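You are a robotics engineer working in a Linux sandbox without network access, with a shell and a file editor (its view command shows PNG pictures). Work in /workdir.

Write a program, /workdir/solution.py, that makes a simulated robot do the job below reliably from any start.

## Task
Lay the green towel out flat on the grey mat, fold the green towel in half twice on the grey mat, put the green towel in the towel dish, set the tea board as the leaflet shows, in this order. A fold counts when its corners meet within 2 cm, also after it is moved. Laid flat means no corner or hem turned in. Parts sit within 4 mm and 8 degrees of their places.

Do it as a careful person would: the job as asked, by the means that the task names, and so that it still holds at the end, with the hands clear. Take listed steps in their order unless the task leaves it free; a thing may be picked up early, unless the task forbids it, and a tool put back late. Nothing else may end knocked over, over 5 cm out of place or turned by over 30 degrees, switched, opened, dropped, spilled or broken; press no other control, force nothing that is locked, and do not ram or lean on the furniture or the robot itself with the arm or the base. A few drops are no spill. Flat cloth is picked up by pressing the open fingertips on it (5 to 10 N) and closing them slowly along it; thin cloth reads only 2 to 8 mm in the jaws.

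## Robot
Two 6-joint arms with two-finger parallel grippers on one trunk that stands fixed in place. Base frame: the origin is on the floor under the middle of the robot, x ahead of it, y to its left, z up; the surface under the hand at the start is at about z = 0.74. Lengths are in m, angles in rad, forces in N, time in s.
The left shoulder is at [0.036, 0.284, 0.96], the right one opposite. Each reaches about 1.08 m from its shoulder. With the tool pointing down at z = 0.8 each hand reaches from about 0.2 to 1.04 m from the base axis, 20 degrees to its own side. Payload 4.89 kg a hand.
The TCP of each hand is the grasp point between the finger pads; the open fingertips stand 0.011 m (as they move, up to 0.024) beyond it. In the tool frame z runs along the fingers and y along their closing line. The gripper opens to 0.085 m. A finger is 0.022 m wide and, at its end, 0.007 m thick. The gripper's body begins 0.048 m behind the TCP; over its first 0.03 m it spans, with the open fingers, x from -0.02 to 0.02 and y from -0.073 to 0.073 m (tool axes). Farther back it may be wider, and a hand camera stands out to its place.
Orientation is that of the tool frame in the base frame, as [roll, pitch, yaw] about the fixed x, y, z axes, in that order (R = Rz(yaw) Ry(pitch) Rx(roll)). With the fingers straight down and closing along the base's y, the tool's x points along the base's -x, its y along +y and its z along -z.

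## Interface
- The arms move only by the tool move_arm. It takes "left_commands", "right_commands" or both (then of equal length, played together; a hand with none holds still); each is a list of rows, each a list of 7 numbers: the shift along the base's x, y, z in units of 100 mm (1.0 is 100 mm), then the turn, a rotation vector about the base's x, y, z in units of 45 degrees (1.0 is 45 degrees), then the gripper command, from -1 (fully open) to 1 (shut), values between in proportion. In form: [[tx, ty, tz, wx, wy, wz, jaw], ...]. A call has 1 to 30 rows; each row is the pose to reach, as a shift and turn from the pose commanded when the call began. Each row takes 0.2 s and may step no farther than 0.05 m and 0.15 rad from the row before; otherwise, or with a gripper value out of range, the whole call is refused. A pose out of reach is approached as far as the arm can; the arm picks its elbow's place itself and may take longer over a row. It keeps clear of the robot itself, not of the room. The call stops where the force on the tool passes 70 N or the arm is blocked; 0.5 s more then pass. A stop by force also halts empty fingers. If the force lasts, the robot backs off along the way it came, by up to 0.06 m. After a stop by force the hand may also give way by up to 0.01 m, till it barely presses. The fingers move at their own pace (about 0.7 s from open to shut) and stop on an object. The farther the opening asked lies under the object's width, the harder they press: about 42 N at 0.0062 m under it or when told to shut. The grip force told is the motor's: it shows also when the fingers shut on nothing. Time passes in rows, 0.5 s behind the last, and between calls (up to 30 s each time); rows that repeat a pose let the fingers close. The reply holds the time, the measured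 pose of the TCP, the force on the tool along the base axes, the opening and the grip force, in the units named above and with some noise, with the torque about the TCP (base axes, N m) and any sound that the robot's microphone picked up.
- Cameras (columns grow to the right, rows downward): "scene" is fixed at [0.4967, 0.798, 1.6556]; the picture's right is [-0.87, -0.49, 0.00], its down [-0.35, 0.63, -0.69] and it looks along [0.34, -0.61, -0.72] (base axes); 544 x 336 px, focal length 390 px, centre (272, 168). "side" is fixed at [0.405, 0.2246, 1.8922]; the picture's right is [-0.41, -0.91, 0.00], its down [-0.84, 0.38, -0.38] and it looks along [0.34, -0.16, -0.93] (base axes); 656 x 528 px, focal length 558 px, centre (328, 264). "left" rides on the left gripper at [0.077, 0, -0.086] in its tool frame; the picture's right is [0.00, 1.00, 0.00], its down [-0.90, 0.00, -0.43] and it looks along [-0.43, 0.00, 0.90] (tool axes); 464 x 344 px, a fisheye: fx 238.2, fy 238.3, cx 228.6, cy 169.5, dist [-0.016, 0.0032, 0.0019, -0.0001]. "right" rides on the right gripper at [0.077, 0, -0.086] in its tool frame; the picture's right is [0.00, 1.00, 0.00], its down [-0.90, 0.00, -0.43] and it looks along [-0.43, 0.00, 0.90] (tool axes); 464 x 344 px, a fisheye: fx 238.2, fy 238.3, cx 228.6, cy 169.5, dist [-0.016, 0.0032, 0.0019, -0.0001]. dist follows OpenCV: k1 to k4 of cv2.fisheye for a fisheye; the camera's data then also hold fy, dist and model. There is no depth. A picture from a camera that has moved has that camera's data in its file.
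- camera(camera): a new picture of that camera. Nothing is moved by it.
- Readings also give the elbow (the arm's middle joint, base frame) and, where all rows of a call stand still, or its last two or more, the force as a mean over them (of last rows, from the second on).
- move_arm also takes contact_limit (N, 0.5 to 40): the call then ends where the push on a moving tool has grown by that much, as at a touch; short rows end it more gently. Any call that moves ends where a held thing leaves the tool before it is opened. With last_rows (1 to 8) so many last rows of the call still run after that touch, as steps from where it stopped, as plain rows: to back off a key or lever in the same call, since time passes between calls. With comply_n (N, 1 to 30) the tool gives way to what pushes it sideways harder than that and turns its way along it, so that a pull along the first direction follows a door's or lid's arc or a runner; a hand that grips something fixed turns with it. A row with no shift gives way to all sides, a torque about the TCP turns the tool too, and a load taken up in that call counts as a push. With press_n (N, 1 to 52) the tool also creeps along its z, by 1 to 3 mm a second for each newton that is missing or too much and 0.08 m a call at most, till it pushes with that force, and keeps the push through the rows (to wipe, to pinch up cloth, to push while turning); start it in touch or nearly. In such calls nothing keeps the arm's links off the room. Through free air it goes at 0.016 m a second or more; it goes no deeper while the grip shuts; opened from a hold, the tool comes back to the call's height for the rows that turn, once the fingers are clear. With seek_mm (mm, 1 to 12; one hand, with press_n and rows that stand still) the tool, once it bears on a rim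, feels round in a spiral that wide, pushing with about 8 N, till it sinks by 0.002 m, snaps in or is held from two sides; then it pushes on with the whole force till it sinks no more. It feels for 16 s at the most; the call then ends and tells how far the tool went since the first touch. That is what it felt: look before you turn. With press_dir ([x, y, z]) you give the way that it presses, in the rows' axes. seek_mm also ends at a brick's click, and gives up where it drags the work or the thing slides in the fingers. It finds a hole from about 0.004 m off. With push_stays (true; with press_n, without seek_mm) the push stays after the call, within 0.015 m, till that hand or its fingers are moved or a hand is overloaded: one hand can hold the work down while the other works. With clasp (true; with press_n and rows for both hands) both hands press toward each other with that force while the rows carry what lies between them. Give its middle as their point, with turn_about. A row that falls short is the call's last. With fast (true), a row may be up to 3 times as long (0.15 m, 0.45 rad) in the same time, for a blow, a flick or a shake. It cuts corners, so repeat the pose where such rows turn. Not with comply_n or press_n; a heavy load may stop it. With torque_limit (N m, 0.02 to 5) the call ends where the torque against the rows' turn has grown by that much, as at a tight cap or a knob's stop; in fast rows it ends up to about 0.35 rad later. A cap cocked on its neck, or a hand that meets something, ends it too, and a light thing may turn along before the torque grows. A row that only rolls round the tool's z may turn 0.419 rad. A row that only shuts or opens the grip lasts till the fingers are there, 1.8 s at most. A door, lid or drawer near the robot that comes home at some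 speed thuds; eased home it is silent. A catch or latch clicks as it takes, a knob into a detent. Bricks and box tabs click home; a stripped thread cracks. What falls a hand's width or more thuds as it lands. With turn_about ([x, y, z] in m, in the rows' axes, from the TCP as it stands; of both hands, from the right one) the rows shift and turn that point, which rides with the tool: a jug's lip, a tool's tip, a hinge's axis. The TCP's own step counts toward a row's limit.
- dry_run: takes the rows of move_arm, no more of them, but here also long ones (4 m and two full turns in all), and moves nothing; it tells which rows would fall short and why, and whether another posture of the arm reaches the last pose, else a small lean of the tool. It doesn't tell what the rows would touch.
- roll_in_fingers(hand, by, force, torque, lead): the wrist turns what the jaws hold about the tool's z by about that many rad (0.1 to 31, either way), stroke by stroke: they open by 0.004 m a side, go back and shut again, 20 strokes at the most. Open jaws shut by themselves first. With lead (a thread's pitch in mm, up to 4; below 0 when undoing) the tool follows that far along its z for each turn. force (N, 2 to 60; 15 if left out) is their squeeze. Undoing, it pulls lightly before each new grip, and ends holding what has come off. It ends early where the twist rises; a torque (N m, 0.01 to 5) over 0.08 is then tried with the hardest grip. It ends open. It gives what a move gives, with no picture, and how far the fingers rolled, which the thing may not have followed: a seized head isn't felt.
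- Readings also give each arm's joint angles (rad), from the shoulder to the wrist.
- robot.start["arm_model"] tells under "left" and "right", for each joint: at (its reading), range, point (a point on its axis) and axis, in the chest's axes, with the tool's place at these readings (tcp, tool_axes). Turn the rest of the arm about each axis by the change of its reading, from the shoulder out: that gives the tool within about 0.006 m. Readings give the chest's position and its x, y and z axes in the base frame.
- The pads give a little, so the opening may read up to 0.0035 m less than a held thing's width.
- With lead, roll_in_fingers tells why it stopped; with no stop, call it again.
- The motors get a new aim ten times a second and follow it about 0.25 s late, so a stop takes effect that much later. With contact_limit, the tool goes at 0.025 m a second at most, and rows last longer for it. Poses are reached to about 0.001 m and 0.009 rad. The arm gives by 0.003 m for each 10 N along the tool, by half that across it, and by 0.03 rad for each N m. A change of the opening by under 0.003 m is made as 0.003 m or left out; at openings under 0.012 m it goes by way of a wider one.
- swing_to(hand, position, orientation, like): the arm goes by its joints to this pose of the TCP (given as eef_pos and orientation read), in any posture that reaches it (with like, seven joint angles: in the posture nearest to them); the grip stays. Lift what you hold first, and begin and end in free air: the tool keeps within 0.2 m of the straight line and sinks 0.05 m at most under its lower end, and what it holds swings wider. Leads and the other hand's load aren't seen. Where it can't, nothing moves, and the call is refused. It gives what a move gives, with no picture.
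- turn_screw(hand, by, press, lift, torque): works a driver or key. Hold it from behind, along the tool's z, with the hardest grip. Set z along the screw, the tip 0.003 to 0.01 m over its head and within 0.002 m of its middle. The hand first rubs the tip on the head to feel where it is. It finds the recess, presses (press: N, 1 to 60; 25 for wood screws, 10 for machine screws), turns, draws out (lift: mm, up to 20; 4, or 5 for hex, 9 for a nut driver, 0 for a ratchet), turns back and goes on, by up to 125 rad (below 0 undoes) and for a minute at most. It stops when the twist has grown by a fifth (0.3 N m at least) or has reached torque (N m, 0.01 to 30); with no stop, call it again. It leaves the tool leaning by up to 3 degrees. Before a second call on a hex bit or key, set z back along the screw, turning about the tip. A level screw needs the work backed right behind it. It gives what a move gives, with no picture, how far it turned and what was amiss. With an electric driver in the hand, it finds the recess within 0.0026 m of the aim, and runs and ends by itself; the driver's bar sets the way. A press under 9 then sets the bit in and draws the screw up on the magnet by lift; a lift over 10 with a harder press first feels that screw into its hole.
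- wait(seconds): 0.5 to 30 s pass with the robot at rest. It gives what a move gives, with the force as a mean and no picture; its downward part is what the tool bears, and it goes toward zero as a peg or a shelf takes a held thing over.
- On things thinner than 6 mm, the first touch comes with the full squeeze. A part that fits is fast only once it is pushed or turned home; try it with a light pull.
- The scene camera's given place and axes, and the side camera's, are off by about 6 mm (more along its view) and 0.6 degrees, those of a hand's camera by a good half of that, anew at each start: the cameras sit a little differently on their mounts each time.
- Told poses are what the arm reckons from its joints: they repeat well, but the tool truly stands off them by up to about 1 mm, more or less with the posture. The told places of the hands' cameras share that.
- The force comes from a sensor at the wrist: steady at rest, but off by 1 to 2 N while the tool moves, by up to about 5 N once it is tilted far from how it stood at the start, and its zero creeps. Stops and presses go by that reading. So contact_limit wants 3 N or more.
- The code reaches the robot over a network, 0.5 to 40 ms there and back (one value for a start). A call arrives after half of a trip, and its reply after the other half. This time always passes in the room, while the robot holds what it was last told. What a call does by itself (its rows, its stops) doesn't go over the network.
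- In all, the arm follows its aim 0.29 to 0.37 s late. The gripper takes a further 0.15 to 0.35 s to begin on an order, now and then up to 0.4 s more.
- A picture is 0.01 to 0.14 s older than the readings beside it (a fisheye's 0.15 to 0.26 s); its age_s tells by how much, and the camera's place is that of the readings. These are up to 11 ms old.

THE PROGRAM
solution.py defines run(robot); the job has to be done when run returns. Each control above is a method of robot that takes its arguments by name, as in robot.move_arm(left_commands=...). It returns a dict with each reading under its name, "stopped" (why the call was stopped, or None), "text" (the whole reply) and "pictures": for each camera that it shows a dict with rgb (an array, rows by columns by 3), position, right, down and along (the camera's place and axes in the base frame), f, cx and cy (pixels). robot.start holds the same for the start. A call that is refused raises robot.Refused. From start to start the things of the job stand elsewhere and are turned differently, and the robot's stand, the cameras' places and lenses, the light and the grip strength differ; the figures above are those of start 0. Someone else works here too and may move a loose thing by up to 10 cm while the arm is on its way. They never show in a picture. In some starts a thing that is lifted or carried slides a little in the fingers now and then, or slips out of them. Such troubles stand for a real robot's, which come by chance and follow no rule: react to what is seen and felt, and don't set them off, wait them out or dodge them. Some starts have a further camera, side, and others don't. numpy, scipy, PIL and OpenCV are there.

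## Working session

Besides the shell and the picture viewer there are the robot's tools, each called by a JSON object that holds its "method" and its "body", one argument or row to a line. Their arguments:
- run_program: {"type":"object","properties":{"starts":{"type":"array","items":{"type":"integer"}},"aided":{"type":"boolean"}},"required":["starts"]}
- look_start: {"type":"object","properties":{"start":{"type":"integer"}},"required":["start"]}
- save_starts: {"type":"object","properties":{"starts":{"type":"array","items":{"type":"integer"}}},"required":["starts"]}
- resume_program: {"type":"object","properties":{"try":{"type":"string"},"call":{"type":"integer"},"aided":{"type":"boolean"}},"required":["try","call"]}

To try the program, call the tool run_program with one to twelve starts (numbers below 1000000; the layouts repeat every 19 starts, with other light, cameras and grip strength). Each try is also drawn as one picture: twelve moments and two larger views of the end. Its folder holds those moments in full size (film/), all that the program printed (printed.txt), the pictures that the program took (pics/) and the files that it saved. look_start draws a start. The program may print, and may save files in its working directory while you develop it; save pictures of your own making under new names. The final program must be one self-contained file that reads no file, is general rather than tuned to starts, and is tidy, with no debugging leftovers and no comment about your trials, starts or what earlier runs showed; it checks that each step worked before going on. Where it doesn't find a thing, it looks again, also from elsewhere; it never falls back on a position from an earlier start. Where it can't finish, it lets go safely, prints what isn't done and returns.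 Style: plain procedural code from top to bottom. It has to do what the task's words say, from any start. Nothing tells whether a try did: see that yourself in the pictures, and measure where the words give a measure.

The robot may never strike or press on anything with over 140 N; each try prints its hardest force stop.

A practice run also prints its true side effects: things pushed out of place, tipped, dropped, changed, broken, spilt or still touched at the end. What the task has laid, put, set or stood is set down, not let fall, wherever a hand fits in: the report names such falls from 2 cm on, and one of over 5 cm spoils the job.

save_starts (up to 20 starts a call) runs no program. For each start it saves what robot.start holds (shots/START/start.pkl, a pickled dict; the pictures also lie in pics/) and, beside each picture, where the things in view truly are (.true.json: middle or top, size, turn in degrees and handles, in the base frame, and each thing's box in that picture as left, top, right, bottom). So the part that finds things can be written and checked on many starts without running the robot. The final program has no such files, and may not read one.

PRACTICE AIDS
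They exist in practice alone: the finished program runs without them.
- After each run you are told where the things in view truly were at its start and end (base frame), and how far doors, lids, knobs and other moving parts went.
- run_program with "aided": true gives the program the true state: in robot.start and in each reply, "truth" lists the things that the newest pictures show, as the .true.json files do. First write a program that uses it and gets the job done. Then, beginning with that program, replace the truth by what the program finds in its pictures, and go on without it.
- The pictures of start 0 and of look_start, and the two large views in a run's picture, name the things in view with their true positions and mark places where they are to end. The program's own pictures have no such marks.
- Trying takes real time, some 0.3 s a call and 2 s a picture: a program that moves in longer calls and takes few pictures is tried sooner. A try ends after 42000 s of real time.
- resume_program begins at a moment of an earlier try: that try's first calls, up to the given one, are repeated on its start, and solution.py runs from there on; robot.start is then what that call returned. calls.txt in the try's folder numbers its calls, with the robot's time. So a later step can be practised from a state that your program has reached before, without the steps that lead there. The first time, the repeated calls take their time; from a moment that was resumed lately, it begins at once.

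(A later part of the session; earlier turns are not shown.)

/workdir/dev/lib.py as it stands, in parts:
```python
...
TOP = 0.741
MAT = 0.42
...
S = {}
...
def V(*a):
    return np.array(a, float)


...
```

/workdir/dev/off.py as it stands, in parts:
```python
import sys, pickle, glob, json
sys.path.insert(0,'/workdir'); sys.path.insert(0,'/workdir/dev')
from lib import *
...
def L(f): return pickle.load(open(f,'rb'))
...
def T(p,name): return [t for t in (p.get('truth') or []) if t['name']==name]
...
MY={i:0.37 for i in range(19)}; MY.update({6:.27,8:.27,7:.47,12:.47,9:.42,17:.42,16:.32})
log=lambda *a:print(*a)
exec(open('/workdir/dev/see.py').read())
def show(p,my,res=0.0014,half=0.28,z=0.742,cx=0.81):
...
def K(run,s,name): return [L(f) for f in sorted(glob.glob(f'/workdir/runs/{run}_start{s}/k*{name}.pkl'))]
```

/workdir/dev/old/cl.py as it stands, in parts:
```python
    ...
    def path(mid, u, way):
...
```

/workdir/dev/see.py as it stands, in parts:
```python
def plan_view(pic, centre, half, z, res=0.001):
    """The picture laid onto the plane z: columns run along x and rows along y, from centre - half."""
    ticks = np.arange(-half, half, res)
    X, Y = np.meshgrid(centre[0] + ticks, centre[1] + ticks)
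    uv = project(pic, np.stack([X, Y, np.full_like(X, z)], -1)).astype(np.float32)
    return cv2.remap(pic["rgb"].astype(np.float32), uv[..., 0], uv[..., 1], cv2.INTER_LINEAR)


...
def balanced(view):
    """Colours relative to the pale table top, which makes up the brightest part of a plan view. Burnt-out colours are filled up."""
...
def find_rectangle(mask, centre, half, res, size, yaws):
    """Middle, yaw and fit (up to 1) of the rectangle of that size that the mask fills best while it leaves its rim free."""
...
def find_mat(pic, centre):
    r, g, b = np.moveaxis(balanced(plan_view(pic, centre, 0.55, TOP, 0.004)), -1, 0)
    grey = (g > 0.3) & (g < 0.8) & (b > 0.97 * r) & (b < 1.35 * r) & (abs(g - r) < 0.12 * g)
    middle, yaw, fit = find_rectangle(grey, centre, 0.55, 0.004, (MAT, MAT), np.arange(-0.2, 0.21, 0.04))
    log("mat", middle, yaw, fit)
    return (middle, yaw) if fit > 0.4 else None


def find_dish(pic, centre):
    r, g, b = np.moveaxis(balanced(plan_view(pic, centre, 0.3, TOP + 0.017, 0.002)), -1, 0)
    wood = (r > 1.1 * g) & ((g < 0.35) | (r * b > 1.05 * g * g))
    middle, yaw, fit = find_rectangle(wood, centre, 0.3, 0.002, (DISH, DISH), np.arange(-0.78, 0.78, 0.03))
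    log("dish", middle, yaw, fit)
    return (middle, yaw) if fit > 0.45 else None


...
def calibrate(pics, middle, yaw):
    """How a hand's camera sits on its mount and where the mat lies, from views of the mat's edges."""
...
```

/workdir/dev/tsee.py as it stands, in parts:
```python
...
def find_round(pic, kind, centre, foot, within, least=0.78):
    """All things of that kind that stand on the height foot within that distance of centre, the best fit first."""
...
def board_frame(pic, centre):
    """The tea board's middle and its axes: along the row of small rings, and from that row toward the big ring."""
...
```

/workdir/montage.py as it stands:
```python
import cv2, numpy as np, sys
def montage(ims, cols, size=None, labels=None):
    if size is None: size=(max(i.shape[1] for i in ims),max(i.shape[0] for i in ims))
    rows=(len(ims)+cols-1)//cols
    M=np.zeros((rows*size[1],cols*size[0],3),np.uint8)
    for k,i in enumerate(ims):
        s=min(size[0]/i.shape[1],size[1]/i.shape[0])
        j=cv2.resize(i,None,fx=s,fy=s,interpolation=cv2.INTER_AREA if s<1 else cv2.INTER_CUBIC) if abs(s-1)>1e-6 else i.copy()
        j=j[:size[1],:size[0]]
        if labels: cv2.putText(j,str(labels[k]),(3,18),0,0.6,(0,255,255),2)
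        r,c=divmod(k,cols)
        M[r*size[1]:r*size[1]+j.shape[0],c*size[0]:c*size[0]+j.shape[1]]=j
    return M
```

```bash
cd /workdir; cat > /tmp/a5.py <<'E'
import sys; sys.path.insert(0,'/workdir/dev')
import off
from off import *
def gain(p,g): return dict(p,rgb=np.clip(p['rgb']*float(g),0,255).astype(np.uint8))
ims=[]
for run,s,gn in (('067',56,1.2),('068',70,1),('068',70,1.45),('066',0,1.2)):
    p=gain(K(run,s,'left_cal')[0],gn)
    v=balanced(plan_view(p,V(0.8,0.35),0.55,TOP,0.004))
    r,g,b=np.moveaxis(v,-1,0)
    grey = (g > 0.3) & (g < 0.8) & (b > 0.97 * r) & (b < 1.35 * r) & (abs(g - r) < 0.12 * g)
    ims.append(np.vstack([np.clip(v[...,::-1]*220,0,255).astype(np.uint8),np.repeat(grey[...,None]*255,3,-1).astype(np.uint8)]))
cv2.imwrite('v/a.png',np.hstack(ims))
E
rm -f v/a.png; python3 /tmp/a5.py; grep -h calibrated runs/06[78]_start*/log.txt | awk '{print}' | cut -c1-150 | head -20
```

```text
calibrated [-0.1  0.1  1.1  0.6 -0.   4.8] [0.8111 0.3704 0.002  0.2096] [147, 114, 104] 0.13
calibrated [ 0.7  2.3  2.6  2.6 -3.   1.8] [ 0.811   0.3701 -0.0012  0.2101] [151, 122, 82] 0.13
calibrated [ 2.7  0.9  7.2 -2.4 -2.  -0.6] [ 0.8108  0.3693 -0.0056  0.2096] [130, 103, 95] 0.13
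calibrated [-2.2  4.   2.3 -0.4 -0.4  2.1] [ 8.086e-01  3.692e-01 -3.000e-04  2.091e-01] [126, 100, 57] 0.18
calibrated [ 2.3 -2.8  3.3  5.9  5.2 -0.3] [ 0.8093  0.3689 -0.0068  0.2096] [146, 116, 103] 0.28
calibrated [ 0.2 -0.7  0.3 -0.4 -1.4  4. ] [0.8099 0.3692 0.0026 0.209 ] [148, 123, 77] 0.04
calibrated [-3.1  3.9  0.3 -2.1 -3.4 -3.2] [8.097e-01 3.713e-01 1.000e-04 2.095e-01] [147, 114, 105] 0.14
calibrated [-2.1 -1.4  1.2 -2.8  2.4 -0.7] [ 0.8108  0.3692 -0.0031  0.2106] [149, 121, 82] 0.3
calibrated [ 2.1  0.4 -7.1  3.2 -4.4  0.9] [0.8104 0.3706 0.0014 0.2093] [131, 104, 110] 0.18
calibrated [-0.6  0.8 -4.5 -6.6 -0.2 -1.1] [ 0.809   0.3689 -0.0021  0.2086] [131, 108, 76] 0.25
calibrated [ 1.4 -1.2  1.5 10.3  0.1  3.2] [ 8.110e-01  3.703e-01 -1.000e-04  2.098e-01] [148, 117, 100] 0.29
calibrated [-0.1  1.7 -5.7  2.  -0.5 -2.9] [0.8088 0.3682 0.0031 0.2089] [145, 122, 87] 0.29
calibrated [ 0.8  1.8 -1.4 -1.4 -0.   1.3] [ 0.8115  0.2685 -0.0029  0.2091] [139, 115, 105] 0.07
calibrated [ 0.6  0.7  1.7  5.  -2.2  1.5] [ 0.81    0.2693 -0.0057  0.2103] [130, 103, 70] 0.24
calibrated [-1.3 -1.3  4.3  4.3 -1.2 -0.7] [ 0.8091  0.2698 -0.0044  0.2093] [136, 110, 105] 0.27
calibrated [ -2.1  -0.2 -11.   -3.5   2.3   3. ] [ 0.8109  0.2706 -0.0009  0.2103] [127, 116, 70] 0.1
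calibrated [-2.8  0.4  0.1  3.9  4.5 -1.3] [ 0.8079  0.4205 -0.0014  0.2091] [143, 117, 102] 0.31
calibrated [-2.7 -0.2 -3.4  5.  -6.4 -0.2] [0.81   0.4196 0.0043 0.2091] [149, 121, 100] 0.1
calibrated [ 2.1  1.3 -6.7  5.2  4.3 -7. ] [ 0.809   0.4677 -0.0059  0.2099] [138, 112, 103] 0.31
calibrated [-1.4 -2.3 -4.1 -4.  -1.9 -3. ] [ 0.8103  0.4689 -0.0019  0.21  ] [144, 125, 101] 0.15
```

View /workdir/v/a.png

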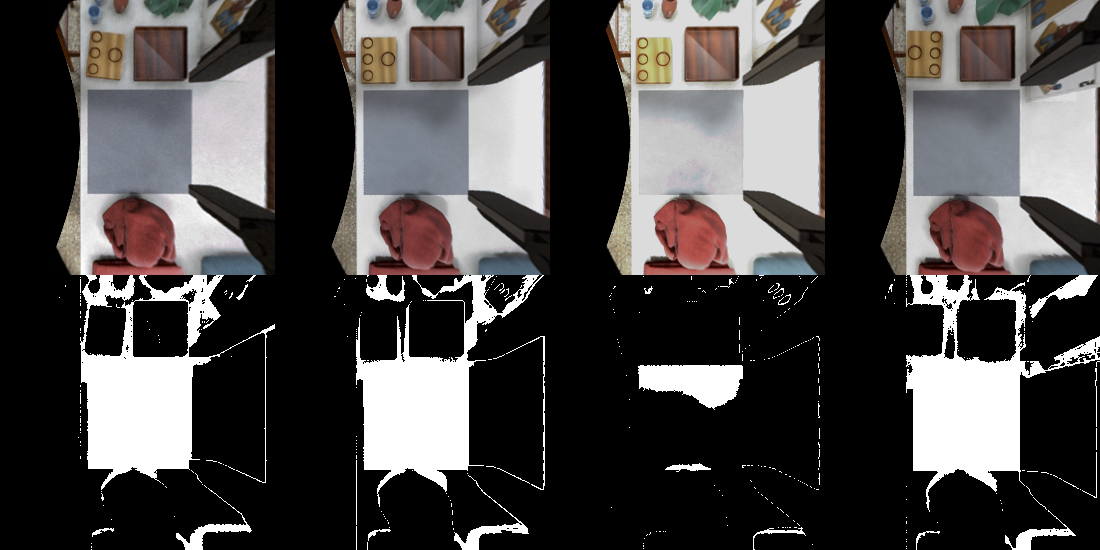

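```bash
cd /workdir; python3 - <<'E'
s=open('dev/see.py').read()
a=s.index('    grey = (g > 0.3)'); b=s.index('    log("mat"')
s=s[:a]+'''    greys = [(g > 0.3) & (g < 0.88) & (b > cool * r) & (b < 1.4 * r) & (abs(g - r) < 0.12 * g) for cool in (0.95, 1.0, 1.04, 1.08)]
    middle, yaw, fit = max((find_rectangle(grey, centre, 0.55, 0.004, (MAT, MAT), np.arange(-0.2, 0.21, 0.04)) for grey in greys), key=lambda found: found[2])
'''+s[b:]
s=s.replace('return (middle, yaw) if fit > 0.4 else None\n\n\ndef find_dish','return (middle, yaw) if fit > 0.6 else None\n\n\ndef find_dish')
open('dev/see.py','w').write(s)
E
cat > /tmp/a4.py <<'E'
import sys; sys.path.insert(0,'/workdir/dev')
import off
from off import *
import glob,time
LOG=[]
off.log=lambda *a:LOG.append(a)
seen=set()
def gain(p,g): return dict(p,rgb=np.clip(p['rgb']*float(g),0,255).astype(np.uint8))
for d in sorted(glob.glob('/workdir/runs/06[678]*_start*'))[::-1]:
    t=d.split('start')[-1]
    if not t.isdigit() or int(t) in seen: continue
    s=int(t)
    f=sorted(glob.glob(d+'/k001_left_cal.pkl'))
    if not f: continue
    seen.add(s); p=L(f[0]); my=MY[s%19]; o=[]
    ps=[L(x) for x in sorted(glob.glob(d+'/k00*_left_cal.pkl'))]
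    for g in (1,1.2,1.35):
        m=find_mat(gain(p,g),V(0.8,0.35)); fit=LOG[-1][-1]
        o.append('%.2f/%3.0f'%(fit,np.linalg.norm(LOG[-1][1][:2]-[0.81,my])*1000))
        if m:
            c=calibrate([gain(q,g) for q in ps],*m); o.append('%.1f %s |'%(np.linalg.norm(c[1][:2]-[0.81,my])*1000,LOG[-1][3]))
    print(s,*o)
E
python3 /tmp/a4.py
```

```text
74 0.90/  6 1.8 [141, 112, 100] | 0.94/  6 1.7 [138, 111, 101] | 0.90/  6 1.8 [83, 72, 96] |
71 0.82/  4 1.6 [138, 109, 79] | 0.81/  4 1.6 [93, 68, 64] | 0.72/  2 1.7 [83, 46, 27] |
70 0.89/  4 0.6 [143, 139, 141] | 0.88/  4 0.6 [85, 2, 96] | 0.83/  4 3.2 [52, 2, 28] |
68 0.88/  4 1.4 [144, 112, 101] | 0.87/  4 1.4 [144, 112, 101] | 0.87/  2 1.4 [144, 112, 101] |
67 0.88/  4 0.5 [143, 109, 106] | 0.90/  7 0.5 [144, 109, 106] | 0.88/  7 0.5 [144, 104, 106] |
66 0.91/  4 0.8 [140, 140, 111, 102] | 0.87/  4 0.7 [52, 139, 110, 67] | 0.86/  4 0.4 [42, 50, 53, 30] |
65 0.85/  4 1.0 [140, 108, 118] | 0.93/  4 1.1 [119, 82, 116] | 0.71/  7 1.1 [78, 39, 70] |
62 0.90/ 10 1.8 [149, 114, 105] | 0.90/ 10 1.8 [150, 114, 105] | 0.92/ 10 1.9 [149, 114, 105] |
61 0.84/  2 2.6 [134, 103, 106] | 0.81/  2 2.6 [134, 104, 107] | 0.80/  2 2.8 [134, 104, 107] |
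59 0.93/  7 1.0 [148, 116, 104] | 0.93/  7 1.1 [149, 117, 105] | 0.85/  4 1.2 [111, 76, 104] |
58 0.77/  4 0.9 [130, 125, 103, 105] | 0.66/ 10 0.9 [80, 85, 65, 74] | 0.84/  8 0.5 [72, 73, 55, 62] |
57 0.93/  7 0.7 [146, 110, 101] | 0.93/  7 0.7 [146, 110, 101] | 0.90/  4 0.7 [137, 100, 101] |
56 0.88/  7 1.6 [146, 115, 105] | 0.86/  7 1.6 [146, 115, 105] | 0.91/  7 1.5 [133, 92, 102] |
55 0.86/  4 0.2 [141, 115, 101] | 0.86/  0 0.3 [141, 115, 101] | 0.85/  4 0.4 [81, 100, 75] |
50 0.86/  7 2.5 [139, 112, 102] | 0.83/  7 2.5 [139, 112, 102] | 0.83/  7 2.6 [138, 112, 102] |
47 0.92/  9 2.2 [143, 117, 102] | 0.84/  9 2.2 [143, 117, 102] | 0.86/  9 2.3 [143, 118, 102] |
46 0.86/  4 0.9 [136, 110, 105] | 0.86/  2 0.9 [136, 97, 105] | 0.91/  2 1.0 [134, 64, 99] |
44 0.90/  2 2.1 [139, 115, 105] | 0.86/  2 2.1 [139, 116, 105] | 0.91/  2 2.1 [134, 99, 106] |
43 0.91/  4 1.0 [148, 117, 100] | 0.91/  4 0.9 [147, 106, 100] | 0.84/  4 1.0 [70, 55, 42] |
42 0.79/  6 0.7 [131, 104, 110] | 0.79/  6 0.5 [131, 104, 109] | 0.79/  6 0.4 [116, 82, 88] |
41 0.92/  4 1.3 [147, 114, 105] | 0.90/  7 1.3 [147, 115, 105] | 0.93/  4 1.1 [147, 115, 107] |
40 0.87/  2 1.3 [146, 115, 103] | 0.90/  2 1.4 [146, 116, 103] | 0.89/  2 1.4 [144, 98, 102] |
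39 0.80/  2 1.1 [130, 103, 95] | 0.82/  2 1.2 [116, 102, 74] | 0.79/  2 1.3 [42, 50, 31] |
29 0.89/  2 1.2 [147, 114, 104] | 0.88/  4 1.2 [147, 114, 104] | 0.89/  2 1.1 [147, 114, 104] |
7 0.88/  2 0.6 [139, 109, 108] | 0.84/  4 0.7 [139, 109, 108] | 0.83/  4 0.9 [139, 103, 107] |
53 0.80/  4 1.2 [144, 113, 107] | 0.78/  2 1.4 [144, 113, 109] | 0.80/  2 1.5 [141, 86, 107] |
4 0.84/  4 1.4 [135, 103, 109] | 0.80/  4 1.3 [58, 67, 72] | 0.78/  2 1.5 [37, 41, 40] |
36 0.85/  0 2.2 [140, 115, 104] | 0.89/  4 2.2 [140, 115, 104] | 0.90/  0 2.3 [104, 75, 64] |
24 0.84/ 12 1.2 [148, 111, 102] | 0.82/ 12 1.2 [148, 110, 103] | 0.88/  8 1.2 [143, 68, 101] |
0 0.88/  4 1.8 [148, 112, 103] | 0.86/  4 1.9 [149, 112, 99] | 0.87/  4 1.7 [121, 90, 42] |
```

```bash
cd /workdir; cat > /tmp/a6.py <<'E'
import sys; sys.path.insert(0,'/workdir/dev')
import off
from off import *
import glob,time,collections
LOG=[]
off.log=lambda *a:LOG.append(a)
exec(open('/workdir/dev/tsee.py').read(),off.__dict__)
def gain(p,g): return dict(p,rgb=np.clip(p['rgb']*float(g),0,255).astype(np.uint8))
NAME={'teapot': 'clay teapot', 'strainer': 'tea strainer', 'lid': 'teapot lid', 'cup': 'tasting cup'}
for d in sorted(glob.glob('/workdir/runs/06[67]*_start*'))[::-1]:
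    s=int(d.split('start')[-1]); my=MY[s%19]; S['front']=0.567; S['side']=my-0.68
    p=L(sorted(glob.glob(d+'/k*_right_tea.pkl'))[0]); o=[]
    l=p['rgb'].astype(float).sum(-1); lo,hi=np.percentile(l,[85,97]); lev=np.median(p['rgb'][(l>=lo)&(l<=hi)],0)[2]
    for target in (110,170,215,240):
        q=gain(p,target/lev); miss=[]
        if target<lev and (p['rgb'].max(-1)>250).mean()>0.03: o.append('   -'); continue
        b=off.board_frame(q,V(0.71,my-0.3))
        if b is None: miss.append('board')
        for k in NAME:
            f=off.find_round(q,k,V(0.75,my-0.42),0.74,0.3)
            tr=[V(*t['centre']) for t in T(p,NAME[k])]
            hit=sum(any(np.linalg.norm((a-c)[:2])<0.008 for a in f[:len(tr)]) for c in tr)
            if hit<len(tr): miss.append(f'{k}{hit}/{len(tr)}({len(f)})')
        if not off.find_dish(q,V(0.86,my-0.3)): miss.append('dish')
        o.append(f'{target}:'+(','.join(miss) or 'ok'))
    print(s,lev,*o)
E
python3 /tmp/a6.py
```

```text
56 126.0 110:ok 170:ok 215:ok 240:board
55 172.0 110:ok 170:ok 215:ok 240:ok
50 174.0 110:ok 170:ok 215:ok 240:ok
47 125.0 110:ok 170:ok 215:ok 240:board
46 161.0 110:ok 170:ok 215:ok 240:ok
44 146.0 110:ok 170:ok 215:ok 240:board
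43 167.0    - 170:ok 215:strainer0/1(0) 240:board,strainer0/1(0)
42 185.0 110:ok 170:ok 215:ok 240:ok
41 138.0 110:ok 170:ok 215:ok 240:ok
40 133.0 110:ok 170:ok 215:ok 240:board
39 185.0 110:ok 170:ok 215:ok 240:ok
29 129.0 110:ok 170:ok 215:ok 240:board
7 173.0 110:ok 170:ok 215:ok 240:board
53 189.0    -    - 215:ok 240:ok
4 178.0 110:ok 170:ok 215:ok 240:ok
36 162.0    - 170:ok 215:ok 240:ok
24 138.0 110:ok 170:ok 215:ok 240:strainer0/1(0)
0 170.0    - 170:ok 215:ok 240:board
```

```bash
cd /workdir; cat dev/fake.py dev/stub.py; for s in 65 66 61 57 59; do echo $s; grep -n "_two\|towel two\|FOLDED" runs/068_start$s/log.txt | cut -c1-220; ls runs/068_start$s | grep -n "two\|dishlook"; done; sed -n '176,192p' runs/068_start65/calls.txt | cut -c1-150
```

```text
"""Kinematic stand-in for the robot: runs solution.py offline to catch errors in paths."""
import sys, pickle, json, glob, os, numpy as np
from scipy.spatial.transform import Rotation as Rot
def segd(a,b,c,d):
    t=np.linspace(0,1,9)[:,None]; return np.linalg.norm((a+(b-a)*t)[:,None]-(c+(d-c)*t)[None],axis=-1).min()
class Fake:
    class Refused(Exception): pass
    def __init__(s, i, g, t0=None):
        s.start = pickle.load(open(f'/workdir/shots/{i}/start.pkl','rb')); s.g=g
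        th={}
        for f in glob.glob(f'/workdir/shots/{i}/pics/*.true.json'):
            for t in json.load(open(f))['things']: th[(t['name'],str(t.get('centre',t.get('top'))))]=t
        s.start['truth']=list(th.values()); s.now=dict(s.start); s.held=None; s.gap=(9,); s.spare={'left':(9,),'right':(9,)}; s.n=0
    def caps(s,h,p,R):
        k=s.g['links'](h,p,R); b=np.array([.06,.42 if h=='left' else -.42,.96]); m=k['end']+k['across']*.134
        s.spare[h]=min(s.spare[h],(round(k['spare'],3),s.n))
        o=k['across']*.138
        return [(b+o,k['elbow']+o,.06),(k['elbow']+o,k['elbow'],.06),(k['elbow'],k['end'],.05),(k['end'],m,.05),(m,k['wrist'],.05),(k['wrist'],p-.06*R[:,2],.045),(p-.06*R[:,2],p,.012),(p-.055*R[:,2]-.05*R[:,1],p-.055*R[:,2]+.05*R[:,1],.018),(p-.09*R[:,2],p-.09*R[:,2]+.08*R[:,0],.022)]
    def move_arm(s, **k):
        n=dict(s.now); s.n+=1; P={}
        N=len(k.get('left_commands') or k.get('right_commands'))
        for h in ('left','right'):
            rows=k.get(h+'_commands'); p0=np.array(n[h+'_eef_pos']); R0=Rot.from_euler('xyz',n[h+'_orientation'])
            P[h]=[(p0,R0.as_matrix())]*N
            if rows:
                a=np.array([[0]*7]+rows,float); f=3 if k.get('fast') else 1
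                assert len(rows)<=30 and np.linalg.norm(np.diff(a[:,:3],axis=0),axis=1).max()<=0.5*f
                P[h]=[(p0+r[:3]*.1,(Rot.from_rotvec(r[3:6]*np.pi/4)*R0).as_matrix()) for r in a[1:]]
                n[h+'_eef_pos']=P[h][-1][0].round(4).tolist()
                n[h+'_orientation']=Rot.from_matrix(P[h][-1][1]).as_euler('xyz').tolist()
                n[h+'_gripper_width']=max(0.0015,(1-a[-1,6])*.0425); n['time_s']=s.now['time_s']+.2*len(rows)+.5
                if a[-1,6]>.9 and s.now[h+'_gripper_width']>0.01: s.held=h
        for l,r in zip(P['left'],P['right']):
            A,B=s.caps('left',*l),s.caps('right',*r)
            s.gap=min(s.gap,min((round(segd(a[0],a[1],b[0],b[1])-a[2]-b[2]+0.02*(i>=5 and j>=3),3),s.n,i,j) for i,a in enumerate(A) for j,b in enumerate(B)))
        if s.gap[0]<0.03 and s.gap[1]==s.n:
            import traceback; print('   gap',s.gap,[f.line[:50] for f in traceback.extract_stack()[2:-2]][:2],np.round(l[0],3),np.round(r[0],3))
        if s.gap[0]<0.03: s.gap=(9,)
        if s.held:
            p=np.array(n[s.held+'_eef_pos'])
            for t in n['truth']:
                if t['name']=='green towel': t['own_corners']=(np.array([[0,0,-(.41 if p[2]>1.35 else .16)],[.05,0,-.15],[0,.05,-.1],[0,0,0]])+p).tolist()
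        s.now=n; return n
    def camera(s, camera): return s.now
    def wait(s, seconds): return s.now
if __name__=='__main__':
    os.makedirs('/tmp/fake',exist_ok=True); os.chdir('/tmp/fake')
    for i in map(int,sys.argv[1:]):
        if os.path.exists('log.txt'): os.remove('log.txt')
        g={}; exec(compile(open('/workdir/solution.py').read(),'solution.py','exec'),g); r=Fake(i,g); g['_fake']=r
        if os.path.exists('/workdir/dev/stub.py'): exec(open('/workdir/dev/stub.py').read(),g)
        try: g['run'](r); print(i,'ok',round(r.now['time_s']),'gap',[float(x) for x in r.gap],'spare',{h:[float(x) for x in v] for h,v in r.spare.items()})
        except Exception as e:
            import traceback; print(i,repr(e),[f.line[:70] for f in traceback.extract_tb(e.__traceback__)[1:4]]); print(open('log.txt').read().split('\n')[-2][:300])
import json as _j, glob as _g
_st={"k":0}
_my=truth("grey mat",_fake.start)[0]["top"][1]
def shot(cam,name=""): _st["name"]=name; return name
def snap(*a): pass
def find_mat(p,c): return V(.81,_my,0),0.0
def find_dish(p,c): return V(.885,_my-.343,0),0.0
def find_board(p,c): return V(.67,.113 if which() in (1,4) else _my-.315,0),1.6
def calibrate(p,m,y): return np.zeros(6),m,y
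def towel_mask(pic,c,half,z):
    t=truth("green towel",_fake.start)[0]["centre"] if not _st.get("again") else _st["again"]; X,Y=np.meshgrid(*[np.arange(-half,half,.001)]*2)
    return np.hypot(X+c[0]-t[0],Y+c[1]-t[1])<.07
def hanging_tip(pics,top):
    _st["k"]+=1
    return top-[0,0,(.3 if top[1]<_my-.2 and top[0]>.72 else .33 if _st["k"]<4 and _st.get("twice") else .42)]
_st["twice"]=True
def outline(pic, c, *a, **k):
    x,y=.77,_my-.01; way=1
    if pic=="dish" and not _st.get("again"):
        _st["again"]=[(.885,_my-.343),(.7,_my),(.85,_my+.1)][which()%3]; _st["w"]=-1; return None
    if pic=="triangle":
        A=V(0.60,_my-0.2); P=[A,A+0.3*flat(1.36-.78)[:2],A+.424*flat(1.36)[:2]]
    elif pic=="walk":
        _st["w"]=_st.get("w",-1)+1; n=_st["w"]; y=S["lane"]; a=min(.938,.82+.05*((n+1)//2)); b=min(.9385,.821+.05*(n//2))
        P=[V(.62,y-.158),V(a,y-.158),V(b,y+.158),V(.62,y+.158)]
    else:
        x0,x1,y0,y1={"dish":(.806,.964,_my-.422,_my-.264),"over":(.55,.81,y-.158,y+.158),"flat":(x-.158,x+.158,y-.158,y+.158),"one":(.607,.771,S["lane"]-.158,S["lane"]+.158),"two":(.615,.778,S["edge"]+.01,S["edge"]+.172)}[pic.replace("staggered","one")]
        P=[V(x0,y0),V(x1,y0),V(x1,y1),V(x0,y1)]
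    n=len(P)
    return np.concatenate([np.linspace(P[i],P[(i+1)%n],int(np.linalg.norm(P[i]-P[(i+1)%n])*1000),endpoint=False) for i in range(n)])
def squeezes(h): return False
def width(h): return max(0.003,S["now"][h+"_gripper_width"])
_T=Trouble
class Trouble(Exception):
    def __init__(s,*a):
        import traceback; print(a,[f.line[:60] for f in traceback.extract_stack()[2:-2]]); print(open('log.txt').read().split('\n')[-2][:300])
def hem_lines(*a):
    _st["h"]=_st.get("h",0)+1; return 0.0,0.01*(_st["h"]>1),0.0
65
65:FOLDED [0.156 0.313] blunt 0.005 [0.7   0.244 0.   ]
82:   towel two open 0.25 own [[0.616, 0.234, 0.747], [0.618, 0.241, 0.746], [0.621, 0.246, 0.746], [0.623, 0.235, 0.742]] top 0.769 spread 0.013 k38
83:FOLDED [0.156 0.158] blunt 0.009 [0.697 0.168 0.   ]
94:FOLDED [0.146 0.146] blunt 0.008 [ 0.889 -0.071  0.   ]
40:k037_left_dishlook.pkl
41:k038_left_two.pkl
66
65:FOLDED [0.157 0.314] blunt 0.005 [0.699 0.389 0.   ]
83:   towel two open 0.26 own [[0.621, 0.373, 0.746], [0.618, 0.373, 0.744], [0.623, 0.376, 0.742], [0.631, 0.373, 0.742]] top 0.76 spread 0.013 k42
84:FOLDED [0.161 0.157] blunt 0.014 [0.699 0.296 0.   ]
94:FOLDED [0.139 0.135] blunt 0.009 [0.895 0.072 0.   ]
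44:k041_left_dishlook.pkl
45:k042_left_two.pkl
61
57:FOLDED [0.159 0.316] blunt 0.005 [0.701 0.372 0.   ]
75:   towel two open 0.27 own [[0.624, 0.377, 0.748], [0.62, 0.375, 0.746], [0.626, 0.38, 0.742], [0.634, 0.38, 0.742]] top 0.756 spread 0.015 k37
76:FOLDED [0.165 0.156] blunt 0.006 [0.701 0.297 0.   ]
86:FOLDED [0.152 0.146] blunt 0.015 [0.891 0.026 0.   ]
39:k036_left_dishlook.pkl
40:k037_left_two.pkl
57
60:FOLDED [0.158 0.315] blunt 0.005 [0.697 0.34  0.   ]
59
57:FOLDED [0.157 0.314] blunt 0.006 [0.699 0.338 0.   ]
80:   towel two open 0.27 own [[0.625, 0.335, 0.745], [0.63, 0.32, 0.747], [0.635, 0.332, 0.742], [0.627, 0.336, 0.744]] top 0.764 spread 0.017 k37
81:FOLDED [0.161 0.16 ] blunt 0.011 [0.704 0.255 0.   ]
91:FOLDED [0.145 0.152] blunt 0.014 [0.886 0.027 0.   ]
39:k036_left_dishlook.pkl
40:k037_left_two.pkl
176 365.3 s move_arm
177 366.8 s move_arm
178 368.9 s move_arm
179 374.8 s move_arm
180 375.6 s move_arm
181 375.6 s camera
182 381.4 s move_arm
183 381.4 s camera
184 384.9 s move_arm
185 384.9 s camera
186 387.1 s move_arm
187 388.5 s move_arm
188 389.5 s move_arm
189 391.7 s move_arm
190 394.1 s move_arm
191 394.1 s camera
192 395.9 s move_arm
```

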